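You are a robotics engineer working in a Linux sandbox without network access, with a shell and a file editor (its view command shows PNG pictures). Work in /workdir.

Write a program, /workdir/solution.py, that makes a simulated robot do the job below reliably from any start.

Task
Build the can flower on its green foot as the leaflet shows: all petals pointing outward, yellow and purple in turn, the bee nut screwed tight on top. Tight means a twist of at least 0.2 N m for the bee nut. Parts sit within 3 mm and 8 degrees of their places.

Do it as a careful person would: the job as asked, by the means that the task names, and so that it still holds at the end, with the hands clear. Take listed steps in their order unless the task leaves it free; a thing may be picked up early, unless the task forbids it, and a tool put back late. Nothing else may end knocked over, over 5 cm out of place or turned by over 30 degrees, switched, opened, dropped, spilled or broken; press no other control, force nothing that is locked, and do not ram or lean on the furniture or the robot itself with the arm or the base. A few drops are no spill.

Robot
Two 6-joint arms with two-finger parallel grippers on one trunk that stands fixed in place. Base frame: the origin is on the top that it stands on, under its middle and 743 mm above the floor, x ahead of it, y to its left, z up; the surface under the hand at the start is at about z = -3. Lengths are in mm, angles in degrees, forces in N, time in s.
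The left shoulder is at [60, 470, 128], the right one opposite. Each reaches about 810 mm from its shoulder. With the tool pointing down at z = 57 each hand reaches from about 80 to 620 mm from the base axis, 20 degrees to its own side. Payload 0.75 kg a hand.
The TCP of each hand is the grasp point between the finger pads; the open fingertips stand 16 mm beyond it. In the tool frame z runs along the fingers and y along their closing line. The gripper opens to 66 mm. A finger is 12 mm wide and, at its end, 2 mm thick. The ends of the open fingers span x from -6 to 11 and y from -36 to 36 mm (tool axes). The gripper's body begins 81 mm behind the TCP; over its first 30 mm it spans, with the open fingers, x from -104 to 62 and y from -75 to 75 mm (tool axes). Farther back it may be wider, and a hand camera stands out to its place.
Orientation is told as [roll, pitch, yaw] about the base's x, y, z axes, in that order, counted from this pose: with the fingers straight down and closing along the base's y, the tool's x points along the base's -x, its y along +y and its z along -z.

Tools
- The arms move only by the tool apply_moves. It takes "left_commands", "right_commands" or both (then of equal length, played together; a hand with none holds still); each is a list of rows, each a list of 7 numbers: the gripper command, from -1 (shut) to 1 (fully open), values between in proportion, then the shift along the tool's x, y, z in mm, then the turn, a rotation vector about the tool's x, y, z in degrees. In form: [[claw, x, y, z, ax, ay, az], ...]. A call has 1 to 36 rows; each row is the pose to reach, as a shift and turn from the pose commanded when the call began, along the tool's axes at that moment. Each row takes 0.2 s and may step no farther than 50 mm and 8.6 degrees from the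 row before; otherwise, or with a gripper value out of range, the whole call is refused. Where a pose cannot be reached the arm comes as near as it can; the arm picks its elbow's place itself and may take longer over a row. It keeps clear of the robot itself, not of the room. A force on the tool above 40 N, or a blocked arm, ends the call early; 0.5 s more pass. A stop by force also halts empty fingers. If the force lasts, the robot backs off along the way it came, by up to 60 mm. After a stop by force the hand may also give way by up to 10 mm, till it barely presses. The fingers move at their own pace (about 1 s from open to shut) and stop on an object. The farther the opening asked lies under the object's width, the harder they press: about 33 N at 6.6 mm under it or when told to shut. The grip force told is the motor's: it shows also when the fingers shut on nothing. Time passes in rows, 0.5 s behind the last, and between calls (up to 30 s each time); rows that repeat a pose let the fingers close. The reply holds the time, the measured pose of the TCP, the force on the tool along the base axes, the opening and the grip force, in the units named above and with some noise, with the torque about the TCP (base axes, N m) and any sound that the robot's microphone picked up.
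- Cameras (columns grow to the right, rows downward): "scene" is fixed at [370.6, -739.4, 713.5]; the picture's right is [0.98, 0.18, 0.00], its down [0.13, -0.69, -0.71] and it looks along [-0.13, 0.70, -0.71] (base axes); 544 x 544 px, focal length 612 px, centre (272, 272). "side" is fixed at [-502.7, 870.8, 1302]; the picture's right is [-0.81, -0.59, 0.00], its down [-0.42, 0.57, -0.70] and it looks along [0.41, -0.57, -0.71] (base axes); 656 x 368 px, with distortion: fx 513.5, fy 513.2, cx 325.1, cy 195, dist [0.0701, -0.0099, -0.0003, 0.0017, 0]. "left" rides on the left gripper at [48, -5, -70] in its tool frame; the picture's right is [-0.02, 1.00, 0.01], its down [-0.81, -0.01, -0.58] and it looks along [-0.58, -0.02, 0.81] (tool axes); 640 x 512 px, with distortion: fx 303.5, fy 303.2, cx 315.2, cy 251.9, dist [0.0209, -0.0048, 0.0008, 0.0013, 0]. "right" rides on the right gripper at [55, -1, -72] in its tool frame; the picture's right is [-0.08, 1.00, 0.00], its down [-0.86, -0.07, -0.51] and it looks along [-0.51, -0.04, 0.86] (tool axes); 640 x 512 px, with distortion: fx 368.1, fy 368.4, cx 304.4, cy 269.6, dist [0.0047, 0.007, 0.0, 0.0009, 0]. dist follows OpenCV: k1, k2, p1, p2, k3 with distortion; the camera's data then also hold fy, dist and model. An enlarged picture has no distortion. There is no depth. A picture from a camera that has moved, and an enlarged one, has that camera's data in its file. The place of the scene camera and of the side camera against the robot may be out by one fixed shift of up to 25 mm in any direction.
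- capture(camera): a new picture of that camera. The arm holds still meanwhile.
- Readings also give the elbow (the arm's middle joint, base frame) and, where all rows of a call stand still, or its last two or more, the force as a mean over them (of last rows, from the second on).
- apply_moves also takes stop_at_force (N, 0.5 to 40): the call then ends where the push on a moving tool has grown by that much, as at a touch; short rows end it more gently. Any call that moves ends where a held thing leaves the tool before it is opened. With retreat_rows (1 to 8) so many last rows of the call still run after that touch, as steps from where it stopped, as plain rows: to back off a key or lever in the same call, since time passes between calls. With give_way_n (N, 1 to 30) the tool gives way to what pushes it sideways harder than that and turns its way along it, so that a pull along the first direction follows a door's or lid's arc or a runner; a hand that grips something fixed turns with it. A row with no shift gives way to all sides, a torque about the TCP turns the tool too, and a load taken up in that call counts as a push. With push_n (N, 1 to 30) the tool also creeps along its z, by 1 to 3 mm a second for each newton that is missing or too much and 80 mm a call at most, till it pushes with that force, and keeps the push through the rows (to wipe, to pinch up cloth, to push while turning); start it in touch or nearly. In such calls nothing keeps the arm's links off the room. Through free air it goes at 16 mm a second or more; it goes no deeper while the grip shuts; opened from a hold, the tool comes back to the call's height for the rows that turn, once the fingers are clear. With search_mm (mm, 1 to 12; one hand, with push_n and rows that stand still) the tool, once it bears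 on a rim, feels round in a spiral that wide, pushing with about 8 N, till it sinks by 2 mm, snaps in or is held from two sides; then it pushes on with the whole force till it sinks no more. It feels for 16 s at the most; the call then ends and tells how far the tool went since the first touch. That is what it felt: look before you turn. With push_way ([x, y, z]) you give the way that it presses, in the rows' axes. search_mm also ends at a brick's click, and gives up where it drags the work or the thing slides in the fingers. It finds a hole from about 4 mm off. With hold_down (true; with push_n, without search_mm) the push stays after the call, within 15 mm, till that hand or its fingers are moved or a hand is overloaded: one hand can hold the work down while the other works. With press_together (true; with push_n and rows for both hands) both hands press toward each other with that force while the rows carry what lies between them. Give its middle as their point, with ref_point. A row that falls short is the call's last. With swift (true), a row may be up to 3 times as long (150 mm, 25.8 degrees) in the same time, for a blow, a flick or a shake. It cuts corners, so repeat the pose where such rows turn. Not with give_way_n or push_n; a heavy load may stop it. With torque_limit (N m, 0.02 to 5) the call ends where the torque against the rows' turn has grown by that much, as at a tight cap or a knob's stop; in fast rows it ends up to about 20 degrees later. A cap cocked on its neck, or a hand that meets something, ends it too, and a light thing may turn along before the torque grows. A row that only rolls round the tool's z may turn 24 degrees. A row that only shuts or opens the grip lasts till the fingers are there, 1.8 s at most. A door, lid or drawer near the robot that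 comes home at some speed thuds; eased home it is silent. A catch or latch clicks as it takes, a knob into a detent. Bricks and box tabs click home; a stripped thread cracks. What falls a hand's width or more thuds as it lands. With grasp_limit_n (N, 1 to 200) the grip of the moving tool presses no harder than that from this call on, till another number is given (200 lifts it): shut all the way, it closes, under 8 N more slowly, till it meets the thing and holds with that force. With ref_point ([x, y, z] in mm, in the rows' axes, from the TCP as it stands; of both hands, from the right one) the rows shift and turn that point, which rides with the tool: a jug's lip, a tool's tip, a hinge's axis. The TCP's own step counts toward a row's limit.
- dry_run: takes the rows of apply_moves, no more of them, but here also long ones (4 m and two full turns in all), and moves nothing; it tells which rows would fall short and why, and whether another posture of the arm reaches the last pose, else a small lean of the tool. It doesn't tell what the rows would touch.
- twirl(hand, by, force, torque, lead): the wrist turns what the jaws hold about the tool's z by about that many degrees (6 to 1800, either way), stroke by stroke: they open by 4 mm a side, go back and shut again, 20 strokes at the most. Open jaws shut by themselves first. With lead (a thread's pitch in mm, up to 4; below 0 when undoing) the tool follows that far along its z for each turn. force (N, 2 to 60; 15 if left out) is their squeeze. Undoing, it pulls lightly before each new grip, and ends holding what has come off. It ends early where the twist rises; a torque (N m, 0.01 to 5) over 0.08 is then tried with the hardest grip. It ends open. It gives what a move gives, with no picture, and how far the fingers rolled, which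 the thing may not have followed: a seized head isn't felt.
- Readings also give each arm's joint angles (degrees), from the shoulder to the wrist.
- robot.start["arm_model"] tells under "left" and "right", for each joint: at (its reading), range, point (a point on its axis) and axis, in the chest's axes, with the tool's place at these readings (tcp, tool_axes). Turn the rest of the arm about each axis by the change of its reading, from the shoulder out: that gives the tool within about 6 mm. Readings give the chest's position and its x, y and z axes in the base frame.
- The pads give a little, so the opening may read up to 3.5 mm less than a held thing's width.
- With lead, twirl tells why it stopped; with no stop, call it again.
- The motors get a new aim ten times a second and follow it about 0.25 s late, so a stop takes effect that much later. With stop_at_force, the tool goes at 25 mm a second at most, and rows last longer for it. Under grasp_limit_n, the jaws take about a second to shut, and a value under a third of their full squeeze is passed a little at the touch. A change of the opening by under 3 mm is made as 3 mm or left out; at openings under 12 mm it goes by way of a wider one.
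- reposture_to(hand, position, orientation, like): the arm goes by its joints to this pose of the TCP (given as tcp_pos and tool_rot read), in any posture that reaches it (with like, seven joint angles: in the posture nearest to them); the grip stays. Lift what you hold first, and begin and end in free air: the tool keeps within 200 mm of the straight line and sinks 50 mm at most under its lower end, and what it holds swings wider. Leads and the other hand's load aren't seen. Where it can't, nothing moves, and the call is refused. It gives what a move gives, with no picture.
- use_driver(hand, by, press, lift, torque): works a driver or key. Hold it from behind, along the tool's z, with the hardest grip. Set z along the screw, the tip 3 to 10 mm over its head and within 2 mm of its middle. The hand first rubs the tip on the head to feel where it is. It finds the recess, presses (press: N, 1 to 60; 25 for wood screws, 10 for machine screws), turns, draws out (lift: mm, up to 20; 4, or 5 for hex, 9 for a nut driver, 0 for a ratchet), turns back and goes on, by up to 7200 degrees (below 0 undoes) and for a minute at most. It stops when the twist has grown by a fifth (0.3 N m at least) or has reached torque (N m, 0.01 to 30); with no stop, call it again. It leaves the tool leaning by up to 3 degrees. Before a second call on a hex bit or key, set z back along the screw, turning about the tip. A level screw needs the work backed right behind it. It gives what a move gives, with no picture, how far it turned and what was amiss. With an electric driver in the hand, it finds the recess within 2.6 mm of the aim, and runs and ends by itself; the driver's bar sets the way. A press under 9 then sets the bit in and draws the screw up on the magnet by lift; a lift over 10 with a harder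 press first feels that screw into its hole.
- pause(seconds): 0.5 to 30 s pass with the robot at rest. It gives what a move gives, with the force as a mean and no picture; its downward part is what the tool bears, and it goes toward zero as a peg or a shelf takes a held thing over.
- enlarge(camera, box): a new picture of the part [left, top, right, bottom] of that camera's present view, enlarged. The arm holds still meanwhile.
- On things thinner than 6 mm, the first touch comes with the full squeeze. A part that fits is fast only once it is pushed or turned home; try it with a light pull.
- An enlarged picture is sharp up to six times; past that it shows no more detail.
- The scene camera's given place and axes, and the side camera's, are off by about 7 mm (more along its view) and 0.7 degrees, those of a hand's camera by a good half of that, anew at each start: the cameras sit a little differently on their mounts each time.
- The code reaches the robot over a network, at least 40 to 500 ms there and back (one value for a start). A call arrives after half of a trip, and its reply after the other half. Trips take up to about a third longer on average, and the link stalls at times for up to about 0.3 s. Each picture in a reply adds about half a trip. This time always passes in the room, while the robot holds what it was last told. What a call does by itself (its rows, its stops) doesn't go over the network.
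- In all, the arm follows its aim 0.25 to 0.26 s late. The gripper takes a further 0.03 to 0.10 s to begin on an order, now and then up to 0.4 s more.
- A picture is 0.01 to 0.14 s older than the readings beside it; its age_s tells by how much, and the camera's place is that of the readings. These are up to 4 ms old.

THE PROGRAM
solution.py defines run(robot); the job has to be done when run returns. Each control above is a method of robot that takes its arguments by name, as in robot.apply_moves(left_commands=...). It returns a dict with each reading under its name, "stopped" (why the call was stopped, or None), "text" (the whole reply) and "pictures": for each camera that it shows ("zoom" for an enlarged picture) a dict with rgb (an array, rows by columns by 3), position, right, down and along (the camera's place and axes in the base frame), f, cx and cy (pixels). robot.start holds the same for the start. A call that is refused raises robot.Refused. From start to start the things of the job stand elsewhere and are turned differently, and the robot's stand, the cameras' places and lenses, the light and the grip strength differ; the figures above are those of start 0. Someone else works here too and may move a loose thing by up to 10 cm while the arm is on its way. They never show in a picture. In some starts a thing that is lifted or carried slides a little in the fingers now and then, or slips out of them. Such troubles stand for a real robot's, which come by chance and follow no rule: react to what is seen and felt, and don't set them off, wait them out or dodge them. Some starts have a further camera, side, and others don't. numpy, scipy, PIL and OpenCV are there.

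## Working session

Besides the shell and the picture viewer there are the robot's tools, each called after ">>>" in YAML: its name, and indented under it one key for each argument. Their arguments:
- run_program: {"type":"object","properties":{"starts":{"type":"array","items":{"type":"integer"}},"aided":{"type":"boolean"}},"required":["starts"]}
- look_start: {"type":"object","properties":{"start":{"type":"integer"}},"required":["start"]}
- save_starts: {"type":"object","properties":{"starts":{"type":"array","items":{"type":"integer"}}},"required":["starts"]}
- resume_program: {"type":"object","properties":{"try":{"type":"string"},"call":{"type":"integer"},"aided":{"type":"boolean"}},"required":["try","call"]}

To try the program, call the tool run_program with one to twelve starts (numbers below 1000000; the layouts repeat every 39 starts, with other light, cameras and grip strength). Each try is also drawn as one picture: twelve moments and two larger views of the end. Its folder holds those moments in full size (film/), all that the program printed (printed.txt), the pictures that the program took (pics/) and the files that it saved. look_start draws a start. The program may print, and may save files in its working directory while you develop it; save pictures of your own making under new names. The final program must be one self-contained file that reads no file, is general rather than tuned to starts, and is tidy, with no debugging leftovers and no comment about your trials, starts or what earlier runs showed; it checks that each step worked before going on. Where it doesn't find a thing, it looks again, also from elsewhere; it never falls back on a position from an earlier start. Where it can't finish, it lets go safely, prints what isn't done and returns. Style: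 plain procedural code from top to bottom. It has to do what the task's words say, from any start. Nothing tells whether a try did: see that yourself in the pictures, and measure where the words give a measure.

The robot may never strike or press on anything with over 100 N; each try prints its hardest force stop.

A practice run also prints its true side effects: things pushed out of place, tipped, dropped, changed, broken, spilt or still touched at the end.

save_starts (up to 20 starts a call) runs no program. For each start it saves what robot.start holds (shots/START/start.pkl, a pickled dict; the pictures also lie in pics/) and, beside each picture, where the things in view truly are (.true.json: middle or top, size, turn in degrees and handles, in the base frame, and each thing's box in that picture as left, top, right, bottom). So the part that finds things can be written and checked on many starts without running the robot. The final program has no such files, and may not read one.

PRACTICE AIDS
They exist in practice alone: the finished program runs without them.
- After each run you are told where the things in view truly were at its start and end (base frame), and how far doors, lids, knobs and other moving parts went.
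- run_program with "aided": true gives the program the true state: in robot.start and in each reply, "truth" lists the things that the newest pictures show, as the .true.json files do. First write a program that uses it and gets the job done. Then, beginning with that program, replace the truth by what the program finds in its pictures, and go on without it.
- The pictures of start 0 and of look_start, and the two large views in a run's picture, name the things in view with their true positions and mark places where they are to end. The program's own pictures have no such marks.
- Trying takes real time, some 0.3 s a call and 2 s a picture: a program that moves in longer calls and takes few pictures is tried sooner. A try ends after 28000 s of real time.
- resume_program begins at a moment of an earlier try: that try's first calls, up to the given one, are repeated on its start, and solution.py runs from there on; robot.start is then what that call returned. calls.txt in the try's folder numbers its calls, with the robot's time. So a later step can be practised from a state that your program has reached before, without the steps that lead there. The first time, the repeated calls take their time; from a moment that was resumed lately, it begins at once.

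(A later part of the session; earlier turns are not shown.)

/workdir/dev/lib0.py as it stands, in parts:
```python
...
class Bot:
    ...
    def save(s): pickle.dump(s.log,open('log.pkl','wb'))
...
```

>>> run_program:
  starts: [1012,1013,1014,1015,1016,1017,1018,1019,1020,1021,1022,1023]

```text
start 1012: the program ran to its end; ended at 1389 s after 944 calls; force stops 1, the hardest at 40 N; side effects: none; picture: runs/059_start1012/film.png
truly, at the start (base frame, mm): flower foot middle [294.0, -9.0, 69.0], turned -111.0 degrees; long stem bead middle [449.0, -27.0, 6.0], turned 25.0 degrees; pair of leaves middle [250.0, 131.0, 1.0], turned 96.0 degrees; long stem bead middle [131.0, -7.0, 6.0], turned 141.0 degrees; large slotted disc middle [365.0, -139.0, 6.0], turned -178.0 degrees; spacer bead middle [299.0, 364.0, 2.0], turned 156.0 degrees; small slotted disc middle [139.0, 175.0, 6.0], turned -7.0 degrees; domed bead middle [393.0, -9.0, 1.0], turned -84.0 degrees; large petal middle [164.0, -137.0, -2.0], turned 126.0 degrees; large petal middle [591.0, -282.0, -2.0], turned -148.0 degrees; large petal middle [314.0, -255.0, 15.0], turned -83.0 degrees; large petal middle [446.0, -295.0, -2.0], turned -97.0 degrees; large petal middle [355.0, -250.0, 15.0], turned -83.0 degrees; large petal middle [285.0, -146.0, -2.0], turned 39.0 degrees; small petal middle [169.0, 81.0, 6.0], turned -109.0 degrees; small petal middle [422.0, 338.0, 6.0], turned 169.0 degrees
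truly, at the end (base frame, mm): flower foot middle [294.0, -9.0, 69.0], turned 117.0 degrees; long stem bead middle [294.0, -9.0, 23.0], turned -89.0 degrees; pair of leaves middle [294.0, -9.0, 40.0], turned -132.0 degrees; long stem bead middle [294.0, -9.0, 56.0], turned 50.0 degrees; large slotted disc middle [294.0, -9.0, 77.0], turned 51.0 degrees; spacer bead middle [294.0, -8.0, 94.0], turned 56.0 degrees; small slotted disc middle [294.0, -8.0, 112.0], turned -163.0 degrees; domed bead middle [294.0, -8.0, 128.0], turned -177.0 degrees; large petal middle [316.0, -64.0, 80.0], turned -67.0 degrees; large petal middle [256.0, -55.0, 80.0], turned -130.0 degrees; large petal middle [235.0, 0.0, 80.0], turned 171.0 degrees; large petal middle [353.0, -18.0, 80.0], turned -9.0 degrees; small petal middle [251.0, -22.0, 112.0], turned -163.0 degrees; small petal middle [328.0, -39.0, 112.0], turned -41.0 degrees; small petal middle [304.0, 36.0, 112.0], turned 78.0 degrees; small petal middle [284.0, -53.0, 112.0], turned -101.0 degrees
Setback: the bead did not go in.
Setback: the bead did not go in.
Setback: the dome did not go in.
Setback: stopped in row 2 (left hand): the force on the tool passed its limit at 40 N (the readings are from after the stop); the commanded pose is now the measured one.
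The flower is built; the wrist read 0.46 N m at the nut.

start 1013: the program ran to its end; ended at 1450 s after 1074 calls; force stops 0; side effects: none; picture: runs/059_start1013/film.png
truly, at the start (base frame, mm): flower foot middle [343.0, 281.0, 65.0], turned -94.0 degrees; long stem bead middle [130.0, 248.0, 4.0], turned -104.0 degrees; pair of leaves middle [224.0, 311.0, -1.0], turned -102.0 degrees; long stem bead middle [286.0, 438.0, 4.0], turned 155.0 degrees; large slotted disc middle [337.0, 158.0, 4.0], turned -100.0 degrees; spacer bead middle [423.0, 606.0, 0.0], turned 132.0 degrees; small slotted disc middle [434.0, 412.0, 4.0], turned -93.0 degrees; domed bead middle [439.0, 338.0, -1.0], turned 138.0 degrees; large petal middle [488.0, -110.0, -4.0], turned -85.0 degrees; large petal middle [295.0, -66.0, -4.0], turned -154.0 degrees; large petal middle [159.0, 52.0, -4.0], turned 152.0 degrees; large petal middle [444.0, 157.0, -4.0], turned -108.0 degrees; large petal middle [434.0, 35.0, -4.0], turned -140.0 degrees; large petal middle [570.0, -13.0, -4.0], turned -22.0 degrees; small petal middle [245.0, 479.0, 4.0], turned -96.0 degrees; small petal middle [481.0, 647.0, 4.0], turned 102.0 degrees
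truly, at the end (base frame, mm): flower foot middle [344.0, 282.0, 65.0], turned -99.0 degrees; pair of leaves middle [344.0, 282.0, 37.0], turned 175.0 degrees; long stem bead middle [344.0, 282.0, 21.0], turned 139.0 degrees; large slotted disc middle [344.0, 282.0, 73.0], turned -128.0 degrees; spacer bead middle [344.0, 282.0, 90.0], turned 126.0 degrees; small slotted disc middle [344.0, 282.0, 107.0], turned -99.0 degrees; domed bead middle [344.0, 282.0, 123.0], turned 136.0 degrees; large petal middle [308.0, 236.0, 76.0], turned -128.0 degrees; large petal middle [286.0, 290.0, 76.0], turned 172.0 degrees; large petal middle [401.0, 274.0, 76.0], turned -7.0 degrees; large petal middle [366.0, 228.0, 76.0], turned -67.0 degrees; large petal middle [322.0, 336.0, 76.0], turned 112.0 degrees; large petal middle [379.0, 328.0, 76.0], turned 52.0 degrees; small petal middle [351.0, 326.0, 108.0], turned 81.0 degrees; small petal middle [302.0, 266.0, 108.0], turned -159.0 degrees; small petal middle [309.0, 310.0, 108.0], turned 141.0 degrees
Setback: the fingers do not get down round the part.
Setback: the large petal is not held well.
Setback: the large petal has slipped out of the fingers.
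The flower is built; the wrist read 0.42 N m at the nut.

start 1014: the program ran to its end; ended at 1124 s after 919 calls; force stops 0; side effects: none; picture: runs/059_start1014/film.png
truly, at the start (base frame, mm): flower foot middle [148.0, 49.0, 71.0], turned 98.0 degrees; long stem bead middle [232.0, 20.0, 8.0], turned -172.0 degrees; pair of leaves middle [407.0, -26.0, 3.0], turned 6.0 degrees; long stem bead middle [179.0, 148.0, 8.0], turned 109.0 degrees; large slotted disc middle [338.0, -226.0, 8.0], turned -75.0 degrees; spacer bead middle [240.0, -131.0, 4.0], turned -59.0 degrees; small slotted disc middle [414.0, 65.0, 8.0], turned -76.0 degrees; domed bead middle [465.0, -366.0, 3.0], turned 26.0 degrees; large petal middle [342.0, -102.0, -1.0], turned -27.0 degrees; large petal middle [289.0, -3.0, -1.0], turned -7.0 degrees; large petal middle [198.0, -361.0, 7.0], turned 141.0 degrees; large petal middle [138.0, -101.0, -1.0], turned 26.0 degrees; large petal middle [109.0, -231.0, -1.0], turned 157.0 degrees; large petal middle [422.0, -216.0, -1.0], turned -163.0 degrees; small petal middle [417.0, 208.0, 7.0], turned -133.0 degrees; small petal middle [417.0, -123.0, 7.0], turned -94.0 degrees
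truly, at the end (base frame, mm): flower foot middle [146.0, 51.0, 71.0], turned 92.0 degrees; long stem bead middle [146.0, 51.0, 25.0], turned -176.0 degrees; pair of leaves middle [146.0, 51.0, 42.0], turned -6.0 degrees; long stem bead middle [146.0, 51.0, 58.0], turned 90.0 degrees; large slotted disc middle [146.0, 51.0, 80.0], turned -126.0 degrees; small slotted disc middle [146.0, 51.0, 114.0], turned -94.0 degrees; domed bead middle [145.0, 51.0, 131.0], turned 11.0 degrees; large petal middle [170.0, -4.0, 82.0], turned -66.0 degrees; large petal middle [122.0, 106.0, 82.0], turned 113.0 degrees; large petal middle [182.0, 100.0, 82.0], turned 55.0 degrees; large petal middle [206.0, 45.0, 82.0], turned -6.0 degrees; large petal middle [86.0, 58.0, 82.0], turned 174.0 degrees; large petal middle [110.0, 2.0, 82.0], turned -126.0 degrees; small petal middle [143.0, 5.0, 115.0], turned -94.0 degrees; small petal middle [188.0, 71.0, 115.0], turned 25.0 degrees; small petal middle [184.0, 25.0, 115.0], turned -34.0 degrees
Setback: the large disc has slid in the fingers.
Setback: the small petal is not where it was.
The flower is built; the wrist read 0.42 N m at the nut.

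start 1015: the program ran to its end; ended at 1255 s after 987 calls; force stops 0; side effects: none; picture: runs/059_start1015/film.png
truly, at the start (base frame, mm): flower foot middle [383.0, 240.0, 73.0], turned -94.0 degrees; long stem bead middle [190.0, -42.0, 10.0], turned 39.0 degrees; pair of leaves middle [338.0, 381.0, 5.0], turned -178.0 degrees; long stem bead middle [401.0, 143.0, 10.0], turned -24.0 degrees; large slotted disc middle [282.0, 61.0, 10.0], turned 6.0 degrees; spacer bead middle [233.0, 445.0, 6.0], turned 99.0 degrees; small slotted disc middle [139.0, 231.0, 10.0], turned 94.0 degrees; domed bead middle [499.0, 371.0, 5.0], turned -84.0 degrees; large petal middle [223.0, -149.0, 1.0], turned -68.0 degrees; large petal middle [259.0, 235.0, 1.0], turned 53.0 degrees; large petal middle [86.0, 66.0, 1.0], turned -32.0 degrees; large petal middle [489.0, -116.0, 1.0], turned 12.0 degrees; large petal middle [384.0, 33.0, 1.0], turned 45.0 degrees; large petal middle [362.0, -95.0, 1.0], turned -5.0 degrees; small petal middle [270.0, 517.0, 9.0], turned 102.0 degrees; small petal middle [405.0, 570.0, 9.0], turned 48.0 degrees
truly, at the end (base frame, mm): flower foot middle [383.0, 240.0, 73.0], turned -96.0 degrees; long stem bead middle [383.0, 240.0, 60.0], turned 34.0 degrees; pair of leaves middle [383.0, 239.0, 43.0], turned -173.0 degrees; long stem bead middle [383.0, 239.0, 27.0], turned -58.0 degrees; large slotted disc middle [383.0, 240.0, 81.0], turned -2.0 degrees; spacer bead middle [384.0, 240.0, 99.0], turned 97.0 degrees; small slotted disc middle [384.0, 240.0, 116.0], turned 90.0 degrees; domed bead middle [384.0, 240.0, 132.0], turned -86.0 degrees; large petal middle [444.0, 238.0, 84.0], turned 0.0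 degrees; large petal middle [412.0, 186.0, 84.0], turned -62.0 degrees; large petal middle [356.0, 293.0, 84.0], turned 118.0 degrees; large petal middle [323.0, 242.0, 84.0], turned 178.0 degrees; large petal middle [352.0, 189.0, 84.0], turned -122.0 degrees; large petal middle [416.0, 291.0, 84.0], turned 57.0 degrees; small petal middle [344.0, 217.0, 117.0], turned -151.0 degrees; small petal middle [424.0, 217.0, 117.0], turned -30.0 degrees
Setback: stopped in row 6 (left hand): the held thing left the tool; the commanded pose is now the measured one.
Setback: the bee has slipped out of the fingers.
The flower is built; the wrist read 0.41 N m at the nut.

start 1016: the program ran to its end; ended at 1323 s after 905 calls; force stops 0; side effects: none; picture: runs/059_start1016/film.png
truly, at the start (base frame, mm): flower foot middle [290.0, 106.0, 71.0], turned -97.0 degrees; long stem bead middle [244.0, 237.0, 9.0], turned 161.0 degrees; pair of leaves middle [148.0, 63.0, 4.0], turned 73.0 degrees; long stem bead middle [95.0, -81.0, 9.0], turned 13.0 degrees; large slotted disc middle [448.0, 211.0, 9.0], turned 76.0 degrees; spacer bead middle [70.0, 59.0, 5.0], turned 8.0 degrees; small slotted disc middle [332.0, -87.0, 9.0], turned -86.0 degrees; domed bead middle [366.0, -7.0, 4.0], turned 169.0 degrees; large petal middle [398.0, 122.0, 0.0], turned -79.0 degrees; large petal middle [499.0, -232.0, 0.0], turned -90.0 degrees; large petal middle [206.0, -176.0, 0.0], turned 156.0 degrees; large petal middle [162.0, -281.0, 0.0], turned -128.0 degrees; large petal middle [328.0, -245.0, 0.0], turned -102.0 degrees; large petal middle [401.0, -76.0, 12.0], turned 103.0 degrees; small petal middle [397.0, 436.0, 9.0], turned 78.0 degrees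; small petal middle [196.0, 253.0, 9.0], turned 113.0 degrees
truly, at the end (base frame, mm): flower foot middle [291.0, 106.0, 71.0], turned -100.0 degrees; long stem bead middle [291.0, 106.0, 26.0], turned 143.0 degrees; pair of leaves middle [291.0, 106.0, 42.0], turned -2.0 degrees; long stem bead middle [291.0, 106.0, 58.0], turned -1.0 degrees; large slotted disc middle [291.0, 106.0, 79.0], turned 116.0 degrees; small slotted disc middle [292.0, 106.0, 113.0], turned -35.0 degrees; domed bead middle [292.0, 106.0, 129.0], turned 168.0 degrees; large petal middle [350.0, 102.0, 82.0], turned -3.0 degrees; large petal middle [233.0, 110.0, 82.0], turned 177.0 degrees; large petal middle [259.0, 57.0, 82.0], turned -124.0 degrees; large petal middle [317.0, 53.0, 82.0], turned -64.0 degrees; large petal middle [266.0, 159.0, 82.0], turned 116.0 degrees; large petal middle [325.0, 155.0, 82.0], turned 56.0 degrees; small petal middle [251.0, 87.0, 114.0], turned -156.0 degrees; small petal middle [288.0, 61.0, 114.0], turned -95.0 degrees; small petal middle [332.0, 126.0, 114.0], turned 27.0 degrees
Setback: the large disc did not go in.
Setback: the small petal did not go in.
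The flower is built; the wrist read 0.52 N m at the nut.

start 1017: the program ran to its end; ended at 1411 s after 991 calls; force stops 0; side effects: none; picture: runs/059_start1017/film.png
truly, at the start (base frame, mm): flower foot middle [234.0, 51.0, 75.0], turned 79.0 degrees; long stem bead middle [95.0, 47.0, 10.0], turned -20.0 degrees; pair of leaves middle [417.0, 98.0, 5.0], turned 161.0 degrees; long stem bead middle [221.0, 231.0, 10.0], turned 6.0 degrees; large slotted disc middle [373.0, -65.0, 10.0], turned -117.0 degrees; spacer bead middle [255.0, 161.0, 6.0], turned -97.0 degrees; small slotted disc middle [398.0, 224.0, 10.0], turned -86.0 degrees; domed bead middle [449.0, -75.0, 5.0], turned 110.0 degrees; large petal middle [246.0, -67.0, 1.0], turned 34.0 degrees; large petal middle [471.0, -303.0, 1.0], turned -65.0 degrees; large petal middle [318.0, 114.0, 1.0], turned -93.0 degrees; large petal middle [382.0, -213.0, 19.0], turned -97.0 degrees; large petal middle [309.0, -292.0, 1.0], turned -67.0 degrees; large petal middle [149.0, -269.0, 1.0], turned -119.0 degrees; small petal middle [183.0, 307.0, 10.0], turned 176.0 degrees; small petal middle [671.0, 304.0, 10.0], turned 19.0 degrees
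truly, at the end (base frame, mm): flower foot middle [234.0, 49.0, 75.0], turned 66.0 degrees; long stem bead middle [234.0, 49.0, 28.0], turned 73.0 degrees; pair of leaves middle [233.0, 49.0, 45.0], turned -13.0 degrees; long stem bead middle [234.0, 49.0, 62.0], turned -5.0 degrees; large slotted disc middle [233.0, 49.0, 84.0], turned -73.0 degrees; spacer bead middle [233.0, 49.0, 102.0], turned -120.0 degrees; small slotted disc middle [233.0, 49.0, 120.0], turned 19.0 degrees; domed bead middle [233.0, 49.0, 137.0], turned 104.0 degrees; large petal middle [173.0, 63.0, 87.0], turned 168.0 degrees; large petal middle [191.0, 4.0, 87.0], turned -133.0 degrees; large petal middle [276.0, 95.0, 87.0], turned 47.0 degrees; large petal middle [294.0, 36.0, 87.0], turned -12.0 degrees; large petal middle [252.0, -10.0, 87.0], turned -73.0 degrees; large petal middle [215.0, 108.0, 87.0], turned 108.0 degrees; small petal middle [188.0, 34.0, 121.0], turned -162.0 degrees; small petal middle [243.0, 95.0, 121.0], turned 78.0 degrees
Setback: the large petal did not go in.
Setback: the arm does not settle.
Setback: the small petal is not held well.
Setback: the small petal has slipped out of the fingers.
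The flower is built; the wrist read 0.51 N m at the nut.

start 1018: the program ran to its end; ended at 1171 s after 947 calls; force stops 0; side effects: none; picture: runs/059_start1018/film.png
truly, at the start (base frame, mm): flower foot middle [298.0, 56.0, 66.0], turned -12.0 degrees; long stem bead middle [92.0, 205.0, 2.0], turned 80.0 degrees; pair of leaves middle [285.0, 401.0, -3.0], turned -170.0 degrees; long stem bead middle [464.0, 40.0, 2.0], turned -17.0 degrees; large slotted disc middle [336.0, -73.0, 2.0], turned -89.0 degrees; spacer bead middle [204.0, -250.0, -2.0], turned 158.0 degrees; small slotted disc middle [363.0, 195.0, 2.0], turned -118.0 degrees; domed bead middle [407.0, 18.0, -3.0], turned -109.0 degrees; large petal middle [221.0, -316.0, -7.0], turned -124.0 degrees; large petal middle [385.0, -209.0, 11.0], turned -85.0 degrees; large petal middle [197.0, -53.0, -7.0], turned -167.0 degrees; large petal middle [460.0, -46.0, -7.0], turned -176.0 degrees; large petal middle [170.0, 106.0, -7.0], turned -42.0 degrees; large petal middle [501.0, -222.0, -7.0], turned -172.0 degrees; small petal middle [119.0, 304.0, 2.0], turned -130.0 degrees; small petal middle [377.0, 125.0, 2.0], turned -11.0 degrees
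truly, at the end (base frame, mm): flower foot middle [301.0, 54.0, 66.0], turned -29.0 degrees; long stem bead middle [301.0, 55.0, 53.0], turned 14.0 degrees; pair of leaves middle [302.0, 55.0, 36.0], turned 162.0 degrees; long stem bead middle [301.0, 55.0, 20.0], turned -53.0 degrees; large slotted disc middle [301.0, 54.0, 74.0], turned -140.0 degrees; spacer bead middle [301.0, 54.0, 92.0], turned -4.0 degrees; small slotted disc middle [301.0, 54.0, 109.0], turned -171.0 degrees; domed bead middle [301.0, 54.0, 126.0], turned 127.0 degrees; large petal middle [292.0, 114.0, 77.0], turned 98.0 degrees; large petal middle [358.0, 33.0, 77.0], turned -19.0 degrees; large petal middle [348.0, 92.0, 77.0], turned 40.0 degrees; large petal middle [255.0, 15.0, 77.0], turned -140.0 degrees; large petal middle [313.0, -5.0, 77.0], turned -77.0 degrees; small petal middle [330.0, 18.0, 110.0], turned -51.0 degrees; small petal middle [272.0, 90.0, 110.0], turned 129.0 degrees; small petal middle [318.0, 97.0, 110.0], turned 69.0 degrees
Setback: the large petal did not go in.
Setback: the flower has been moved.
The flower is built; the wrist read 0.4 N m at the nut.

start 1019: the program ran to its end; ended at 1396 s after 1347 calls; force stops 1, the hardest at 40 N; side effects: none; picture: runs/059_start1019/film.png
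truly, at the start (base frame, mm): flower foot middle [301.0, -7.0, 74.0], turned -75.0 degrees; long stem bead middle [288.0, 350.0, 10.0], turned 104.0 degrees; pair of leaves middle [439.0, -53.0, 5.0], turned -103.0 degrees; long stem bead middle [450.0, -130.0, 10.0], turned 11.0 degrees; large slotted disc middle [336.0, -149.0, 10.0], turned 157.0 degrees; spacer bead middle [325.0, 105.0, 6.0], turned 56.0 degrees; small slotted disc middle [403.0, 145.0, 10.0], turned -103.0 degrees; domed bead middle [171.0, -72.0, 5.0], turned -165.0 degrees; large petal middle [79.0, -81.0, 2.0], turned 74.0 degrees; large petal middle [326.0, -350.0, 2.0], turned -71.0 degrees; large petal middle [566.0, -329.0, 2.0], turned -73.0 degrees; large petal middle [453.0, -264.0, 19.0], turned -91.0 degrees; large petal middle [411.0, -264.0, 19.0], turned -91.0 degrees; large petal middle [327.0, -262.0, 19.0], turned -91.0 degrees; small petal middle [109.0, 46.0, 10.0], turned 131.0 degrees; small petal middle [73.0, 183.0, 10.0], turned -6.0 degrees
truly, at the end (base frame, mm): flower foot middle [300.0, -7.0, 74.0], turned -142.0 degrees; long stem bead middle [300.0, -7.0, 61.0], turned 128.0 degrees; pair of leaves middle [299.0, -8.0, 44.0], turned 125.0 degrees; long stem bead middle [300.0, -8.0, 28.0], turned 11.0 degrees; large slotted disc middle [299.0, -8.0, 82.0], turned -176.0 degrees; spacer bead middle [299.0, -8.0, 100.0], turned -11.0 degrees; small slotted disc middle [299.0, -8.0, 117.0], turned 94.0 degrees; domed bead middle [299.0, -7.0, 134.0], turned 83.0 degrees; large petal middle [334.0, -58.0, 85.0], turned -55.0 degrees; large petal middle [273.0, -62.0, 85.0], turned -116.0 degrees; large petal middle [239.0, -13.0, 85.0], turned -175.0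 degrees; large petal middle [265.0, 42.0, 85.0], turned 125.0 degrees; large petal middle [326.0, 47.0, 85.0], turned 64.0 degrees; large petal middle [360.0, -3.0, 85.0], turned 4.0 degrees; small petal middle [302.0, -54.0, 118.0], turned -86.0 degrees; small petal middle [341.0, -28.0, 118.0], turned -26.0 degrees
Setback: the leaves is not where it was.
Setback: the small petal did not go in.
Setback: stopped in row 2 (right hand): the force on the tool passed its limit at 40 N (the readings are from after the stop); the commanded pose is now the measured one.
The flower is built; the wrist read 0.45 N m at the nut.

start 1020: the program ran to its end; ended at 2283 s after 1274 calls; force stops 0; side effects: none; picture: runs/059_start1020/film.png
truly, at the start (base frame, mm): flower foot middle [304.0, 9.0, 74.0], turned -112.0 degrees; long stem bead middle [109.0, -17.0, 9.0], turned 39.0 degrees; pair of leaves middle [456.0, 68.0, 4.0], turned -97.0 degrees; long stem bead middle [213.0, -306.0, 9.0], turned 5.0 degrees; large slotted disc middle [312.0, 326.0, 9.0], turned -101.0 degrees; spacer bead middle [247.0, 78.0, 5.0], turned -174.0 degrees; small slotted disc middle [376.0, -158.0, 9.0], turned 142.0 degrees; domed bead middle [451.0, 169.0, 4.0], turned 156.0 degrees; large petal middle [133.0, -230.0, 0.0], turned 61.0 degrees; large petal middle [161.0, 72.0, 0.0], turned 120.0 degrees; large petal middle [249.0, -315.0, 8.0], turned -68.0 degrees; large petal middle [225.0, -88.0, 0.0], turned 85.0 degrees; large petal middle [300.0, -258.0, 18.0], turned -93.0 degrees; large petal middle [402.0, -308.0, 0.0], turned -14.0 degrees; small petal middle [605.0, 213.0, 9.0], turned 44.0 degrees; small petal middle [385.0, 20.0, 9.0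], turned 75.0 degrees
truly, at the end (base frame, mm): flower foot middle [305.0, 9.0, 74.0], turned -115.0 degrees; long stem bead middle [305.0, 9.0, 27.0], turned 16.0 degrees; pair of leaves middle [305.0, 9.0, 44.0], turned 173.0 degrees; large slotted disc middle [305.0, 9.0, 83.0], turned -67.0 degrees; spacer bead middle [305.0, 9.0, 101.0], turned -174.0 degrees; small slotted disc middle [305.0, 9.0, 119.0], turned -160.0 degrees; domed bead middle [305.0, 9.0, 136.0], turned 136.0 degrees; large petal middle [280.0, 66.0, 86.0], turned 114.0 degrees; large petal middle [342.0, 58.0, 86.0], turned 53.0 degrees; large petal middle [366.0, 0.0, 86.0], turned -10.0 degrees; large petal middle [244.0, 18.0, 86.0], turned 172.0 degrees; large petal middle [267.0, -40.0, 86.0], turned -129.0 degrees; large petal middle [328.0, -48.0, 86.0], turned -68.0 degrees; small petal middle [349.0, 25.0, 119.0], turned 20.0 degrees; small petal middle [261.0, -8.0, 119.0], turned -159.0 degrees; small petal middle [312.0, 55.0, 119.0], turned 80.0 degrees
Setback: the large disc did not go in.
Setback: the large petal has slid in the fingers.
Setback: the small petal has slid in the fingers.
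Setback: the small petal has slid in the fingers.
Setback: the small petal is not held well.
Setback: the small petal has slipped out of the fingers.
Setback: the fingers do not get down round the part.
Setback: there is no way to get a small petal to its place.
Setback: the small petal cannot be handed over there.
Setback: the small petal cannot be handed over there.
Setback: the fingers do not get down round the part.
Setback: stopped in row 11 (left hand): the held thing left the tool; the commanded pose is now the measured one.
Setback: the small petal has slipped out of the fingers.
The flower is built; the wrist read 0.45 N m at the nut.

start 1021: the program ran to its end; ended at 1427 s after 1087 calls; force stops 0; side effects: none; picture: runs/059_start1021/film.png
truly, at the start (base frame, mm): flower foot middle [319.0, -38.0, 73.0], turned -111.0 degrees; long stem bead middle [227.0, -4.0, 9.0], turned -7.0 degrees; pair of leaves middle [435.0, -185.0, 4.0], turned 43.0 degrees; long stem bead middle [371.0, -285.0, 9.0], turned 18.0 degrees; large slotted disc middle [310.0, -150.0, 9.0], turned 118.0 degrees; spacer bead middle [449.0, 17.0, 5.0], turned 179.0 degrees; small slotted disc middle [172.0, 167.0, 9.0], turned -87.0 degrees; domed bead middle [407.0, 9.0, 4.0], turned 3.0 degrees; large petal middle [528.0, -302.0, 0.0], turned -58.0 degrees; large petal middle [126.0, -185.0, 0.0], turned -16.0 degrees; large petal middle [167.0, -270.0, 0.0], turned -156.0 degrees; large petal middle [395.0, -290.0, 17.0], turned -101.0 degrees; large petal middle [328.0, -374.0, 0.0], turned -69.0 degrees; large petal middle [436.0, 86.0, 0.0], turned 155.0 degrees; small petal middle [209.0, -72.0, 8.0], turned 132.0 degrees; small petal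 middle [334.0, 80.0, 8.0], turned -112.0 degrees
truly, at the end (base frame, mm): flower foot middle [319.0, -36.0, 73.0], turned -118.0 degrees; long stem bead middle [319.0, -35.0, 26.0], turned -129.0 degrees; pair of leaves middle [319.0, -35.0, 43.0], turned -6.0 degrees; long stem bead middle [319.0, -36.0, 60.0], turned -7.0 degrees; large slotted disc middle [319.0, -36.0, 81.0], turned 112.0 degrees; spacer bead middle [319.0, -36.0, 99.0], turned 168.0 degrees; small slotted disc middle [319.0, -36.0, 117.0], turned -35.0 degrees; domed bead middle [319.0, -36.0, 134.0], turned -82.0 degrees; large petal middle [342.0, -93.0, 84.0], turned -69.0 degrees; large petal middle [282.0, -84.0, 84.0], turned -127.0 degrees; large petal middle [259.0, -27.0, 84.0], turned 172.0 degrees; large petal middle [380.0, -44.0, 84.0], turned -8.0 degrees; large petal middle [356.0, 12.0, 84.0], turned 52.0 degrees; large petal middle [295.0, 20.0, 84.0], turned 115.0 degrees; small petal middle [276.0, -56.0, 118.0], turned -155.0 degrees; small petal middle [361.0, -17.0, 118.0], turned 24.0 degrees
Setback: the fingers do not get down round the part.
The flower is built; the wrist read 0.46 N m at the nut.

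start 1022: the program ran to its end; ended at 1154 s after 938 calls; force stops 1, the hardest at 40 N; side effects: none; picture: runs/059_start1022/film.png
truly, at the start (base frame, mm): flower foot middle [330.0, 31.0, 72.0], turned -102.0 degrees; long stem bead middle [208.0, 81.0, 9.0], turned 70.0 degrees; pair of leaves middle [249.0, -8.0, 4.0], turned 101.0 degrees; long stem bead middle [349.0, 124.0, 9.0], turned -10.0 degrees; large slotted disc middle [475.0, 312.0, 9.0], turned -102.0 degrees; spacer bead middle [189.0, -25.0, 5.0], turned -178.0 degrees; small slotted disc middle [317.0, -124.0, 9.0], turned 118.0 degrees; domed bead middle [385.0, -282.0, 4.0], turned -84.0 degrees; large petal middle [73.0, -291.0, 0.0], turned 160.0 degrees; large petal middle [201.0, -308.0, 0.0], turned 129.0 degrees; large petal middle [196.0, -185.0, 0.0], turned 11.0 degrees; large petal middle [538.0, -248.0, 0.0], turned -5.0 degrees; large petal middle [18.0, -92.0, 0.0], turned -145.0 degrees; large petal middle [96.0, -156.0, 0.0], turned 178.0 degrees; small petal middle [203.0, 301.0, 9.0], turned 65.0 degrees; small petal middle [326.0, 224.0, 16.0], turned -77.0 degrees
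truly, at the end (base frame, mm): flower foot middle [329.0, 32.0, 72.0], turned 177.0 degrees; long stem bead middle [329.0, 32.0, 59.0], turned -18.0 degrees; pair of leaves middle [329.0, 31.0, 43.0], turned -81.0 degrees; long stem bead middle [329.0, 32.0, 26.0], turned -94.0 degrees; large slotted disc middle [329.0, 32.0, 80.0], turned 158.0 degrees; spacer bead middle [329.0, 31.0, 98.0], turned 100.0 degrees; small slotted disc middle [329.0, 32.0, 115.0], turned 68.0 degrees; domed bead middle [329.0, 31.0, 131.0], turned 28.0 degrees; large petal middle [385.0, 9.0, 83.0], turned -21.0 degrees; large petal middle [274.0, 54.0, 83.0], turned 158.0 degrees; large petal middle [282.0, -6.0, 83.0], turned -141.0 degrees; large petal middle [376.0, 69.0, 83.0], turned 39.0 degrees; large petal middle [321.0, 91.0, 83.0], turned 98.0 degrees; large petal middle [338.0, -28.0, 83.0], turned -82.0 degrees; small petal middle [301.0, 67.0, 116.0], turned 128.0 degrees; small petal middle [346.0, 74.0, 116.0], turned 68.0 degrees
Setback: the large petal did not go in.
Setback: stopped in row 2 (left hand): the force on the tool passed its limit at 40 N (the readings are from after the stop); the commanded pose is now the measured one.
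Setback: the flower has been moved.
The flower is built; the wrist read 0.5 N m at the nut.

start 1023: the program ran to its end; ended at 1289 s after 1005 calls; force stops 0; side effects: none; picture: runs/059_start1023/film.png
truly, at the start (base frame, mm): flower foot middle [349.0, -6.0, 70.0], turned -112.0 degrees; long stem bead middle [255.0, 209.0, 8.0], turned -163.0 degrees; pair of leaves middle [348.0, 204.0, 3.0], turned -11.0 degrees; long stem bead middle [173.0, 271.0, 8.0], turned 89.0 degrees; large slotted disc middle [371.0, -145.0, 8.0], turned -13.0 degrees; spacer bead middle [90.0, 15.0, 4.0], turned -43.0 degrees; small slotted disc middle [283.0, 116.0, 8.0], turned -176.0 degrees; domed bead middle [392.0, 113.0, 3.0], turned -60.0 degrees; large petal middle [168.0, -305.0, 0.0], turned 18.0 degrees; large petal middle [170.0, -158.0, 0.0], turned -33.0 degrees; large petal middle [267.0, -167.0, 0.0], turned 53.0 degrees; large petal middle [377.0, -329.0, 0.0], turned 158.0 degrees; large petal middle [155.0, -80.0, 0.0], turned -21.0 degrees; large petal middle [489.0, -273.0, 0.0], turned -17.0 degrees; small petal middle [380.0, 274.0, 9.0], turned -147.0 degrees; small petal middle [120.0, 210.0, 8.0], turned 149.0 degrees
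truly, at the end (base frame, mm): flower foot middle [341.0, -29.0, 70.0], turned -123.0 degrees; long stem bead middle [341.0, -29.0, 25.0], turned 103.0 degrees; pair of leaves middle [341.0, -29.0, 41.0], turned 139.0 degrees; large slotted disc middle [341.0, -29.0, 78.0], turned -102.0 degrees; spacer bead middle [341.0, -29.0, 95.0], turned 84.0 degrees; small slotted disc middle [341.0, -29.0, 112.0], turned 105.0 degrees; domed bead middle [341.0, -29.0, 128.0], turned -32.0 degrees; large petal middle [329.0, -86.0, 81.0], turned -102.0 degrees; large petal middle [285.0, -48.0, 81.0], turned -161.0 degrees; large petal middle [397.0, -11.0, 81.0], turned 18.0 degrees; large petal middle [354.0, 28.0, 81.0], turned 77.0 degrees; large petal middle [298.0, 10.0, 81.0], turned 138.0 degrees; large petal middle [385.0, -68.0, 81.0], turned -42.0 degrees; small petal middle [384.0, -40.0, 112.0], turned -15.0 degrees; small petal middle [328.0, 14.0, 112.0], turned 108.0 degrees; small petal middle [372.0, 3.0, 112.0], turned 45.0 degrees
Setback: the leaves did not go in.
Setback: the leaves did not go in.
Setback: the large petal did not go in.
Setback: the small petal is not where it was.
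Setback: the flower has been moved.
The flower is built; the wrist read 0.47 N m at the nut.
```

```bash
cd /workdir && cmp main.py solution.py && wc -l solution.py && ls runs | grep ^059 && ls runs/059_start1012 && ls runs/059_start1012/film && ls runs/059_start1012/pics | tail -8
```

```text
2845 solution.py
059_start1012
059_start1013
059_start1014
059_start1015
059_start1016
059_start1017
059_start1018
059_start1019
059_start1020
059_start1021
059_start1022
059_start1023
calls.txt
film
film.png
pics
printed.txt
solution.py
00_0s.png
01_45s.png
02_81s.png
03_135s.png
04_216s.png
05_338s.png
06_468s.png
07_648s.png
08_801s.png
09_989s.png
10_1161s.png
11_1389s.png
991_zoom.json
991_zoom.png
994_zoom.json
994_zoom.png
996_zoom.json
996_zoom.png
998_zoom.json
998_zoom.png
```

View /workdir/runs/059_start1012/film.png

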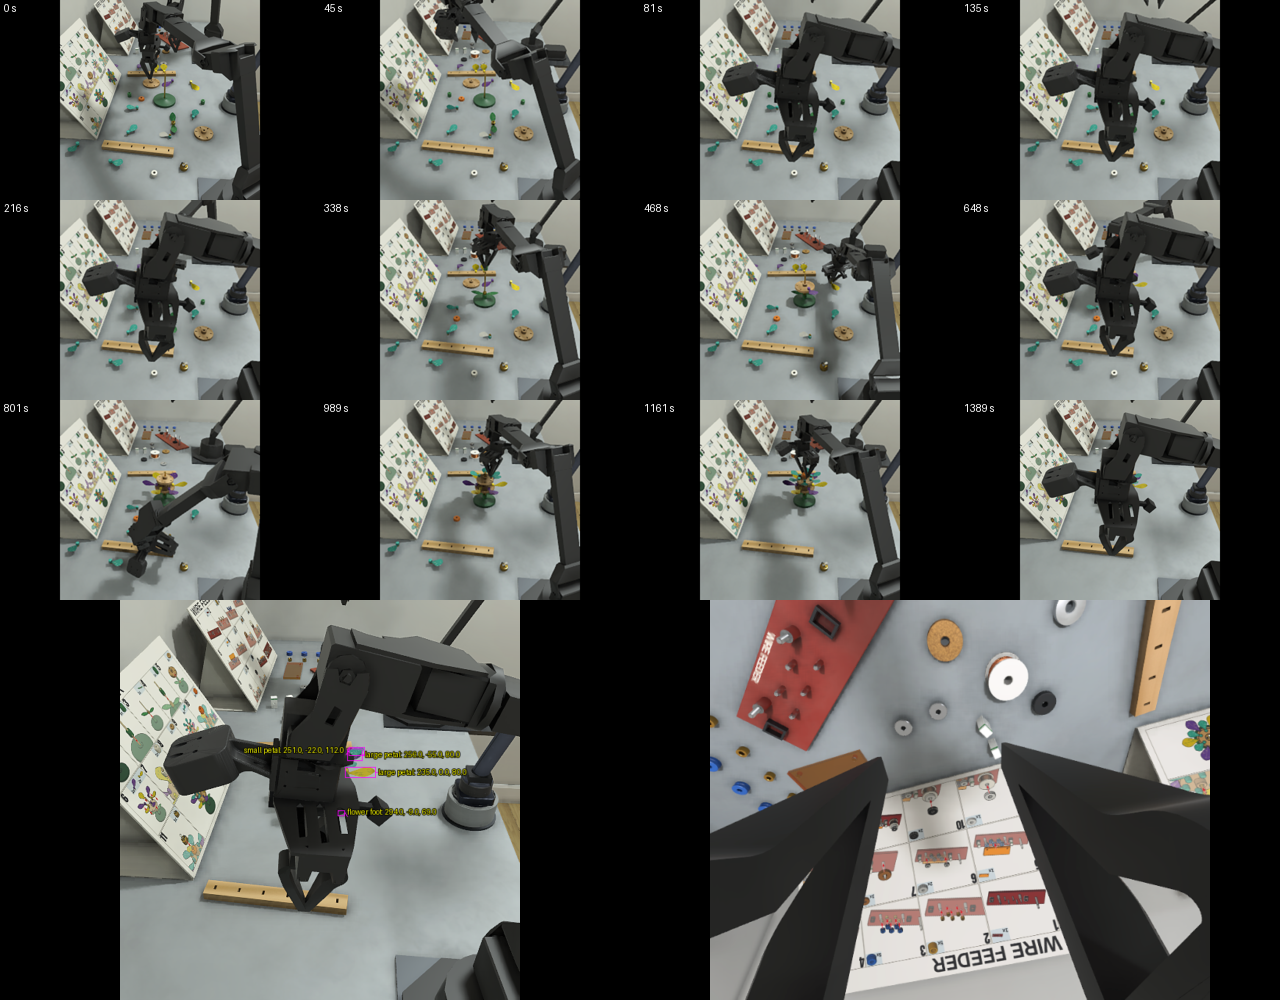

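```bash
cd /workdir && for d in runs/059_start*; do echo $d; ls $d/pics/*.png | sed 's/.*\///' | sort -n | tail -4 | tr '\n' ' '; echo; cmp $d/solution.py solution.py; tail -n 4 $d/printed.txt; done; python3 -c "
from PIL import Image
print(Image.open('runs/059_start1012/film.png').size, Image.open('runs/059_start1012/film/11_1389s.png').size)"
```

```text
runs/059_start1012
1000_zoom.png 1002_zoom.png 1004_zoom.png 1006_zoom.png 
Setback: the bead did not go in.
Setback: the dome did not go in.
Setback: stopped in row 2 (left hand): the force on the tool passed its limit at 40 N (the readings are from after the stop); the commanded pose is now the measured one.
The flower is built; the wrist read 0.46 N m at the nut.
runs/059_start1013
1130_zoom.png 1133_zoom.png 1135_zoom.png 1137_zoom.png 
Setback: the fingers do not get down round the part.
Setback: the large petal is not held well.
Setback: the large petal has slipped out of the fingers.
The flower is built; the wrist read 0.42 N m at the nut.
runs/059_start1014
971_zoom.png 973_zoom.png 975_zoom.png 977_zoom.png 
Setback: the large disc has slid in the fingers.
Setback: the small petal is not where it was.
The flower is built; the wrist read 0.42 N m at the nut.
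runs/059_start1015
1039_zoom.png 1041_zoom.png 1043_zoom.png 1045_zoom.png 
Setback: stopped in row 6 (left hand): the held thing left the tool; the commanded pose is now the measured one.
Setback: the bee has slipped out of the fingers.
The flower is built; the wrist read 0.41 N m at the nut.
runs/059_start1016
961_zoom.png 963_zoom.png 965_zoom.png 967_zoom.png 
Setback: the large disc did not go in.
Setback: the small petal did not go in.
The flower is built; the wrist read 0.52 N m at the nut.
runs/059_start1017
1046_zoom.png 1048_zoom.png 1050_zoom.png 1052_zoom.png 
Setback: the arm does not settle.
Setback: the small petal is not held well.
Setback: the small petal has slipped out of the fingers.
The flower is built; the wrist read 0.51 N m at the nut.
runs/059_start1018
1000_zoom.png 1002_zoom.png 1004_zoom.png 1006_zoom.png 
Setback: the large petal did not go in.
Setback: the flower has been moved.
The flower is built; the wrist read 0.4 N m at the nut.
runs/059_start1019
1402_zoom.png 1405_zoom.png 1407_zoom.png 1409_zoom.png 
Setback: the leaves is not where it was.
Setback: the small petal did not go in.
Setback: stopped in row 2 (right hand): the force on the tool passed its limit at 40 N (the readings are from after the stop); the commanded pose is now the measured one.
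The flower is built; the wrist read 0.45 N m at the nut.
runs/059_start1020
1340_zoom.png 1342_zoom.png 1344_zoom.png 1346_zoom.png 
Setback: the fingers do not get down round the part.
Setback: stopped in row 11 (left hand): the held thing left the tool; the commanded pose is now the measured one.
Setback: the small petal has slipped out of the fingers.
The flower is built; the wrist read 0.45 N m at the nut.
runs/059_start1021
1144_zoom.png 1146_zoom.png 1148_zoom.png 1150_zoom.png 
Setback: the fingers do not get down round the part.
The flower is built; the wrist read 0.46 N m at the nut.
runs/059_start1022
989_zoom.png 991_zoom.png 993_zoom.png 996_zoom.png 
Setback: the large petal did not go in.
Setback: stopped in row 2 (left hand): the force on the tool passed its limit at 40 N (the readings are from after the stop); the commanded pose is now the measured one.
Setback: the flower has been moved.
The flower is built; the wrist read 0.5 N m at the nut.
runs/059_start1023
1058_zoom.png 1060_zoom.png 1062_zoom.png 1064_zoom.png 
Setback: the large petal did not go in.
Setback: the small petal is not where it was.
Setback: the flower has been moved.
The flower is built; the wrist read 0.47 N m at the nut.
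(1280, 1000) (640, 400)
```

```bash
cd /workdir && tail -n 14 runs/059_start1012/calls.txt | cut -c1-160; python3 -c "
from PIL import Image, ImageDraw
import glob,os
ds=sorted(glob.glob('runs/059_start*'))
for name,part in (('a',ds[:6]),('b',ds[6:])):
    M=Image.new('RGB',(1800,1000))
    for i,d in enumerate(part):
        fs=sorted(glob.glob(d+'/pics/*.png'),key=lambda f:int(os.path.basename(f).split('_')[0]))
        im=Image.open(fs[-1]).convert('RGB'); im.thumbnail((600,500))
        ImageDraw.Draw(im).text((5,5),d[-4:]+' '+os.path.basename(fs[-1]),fill=(255,0,0))
        M.paste(im,((i%3)*600,(i//3)*500))
    M.save('view/%s.png'%name)
"
```

```text
931 1370.1 s apply_moves
932 1370.4 s enlarge
933 1372.7 s apply_moves
934 1373.0 s enlarge
935 1375.3 s apply_moves
936 1375.6 s enlarge
937 1377.8 s apply_moves
938 1378.1 s enlarge
939 1380.2 s apply_moves
940 1380.5 s enlarge
941 1382.8 s apply_moves
942 1383.1 s enlarge
943 1384.7 s apply_moves
944 1388.8 s apply_moves
```

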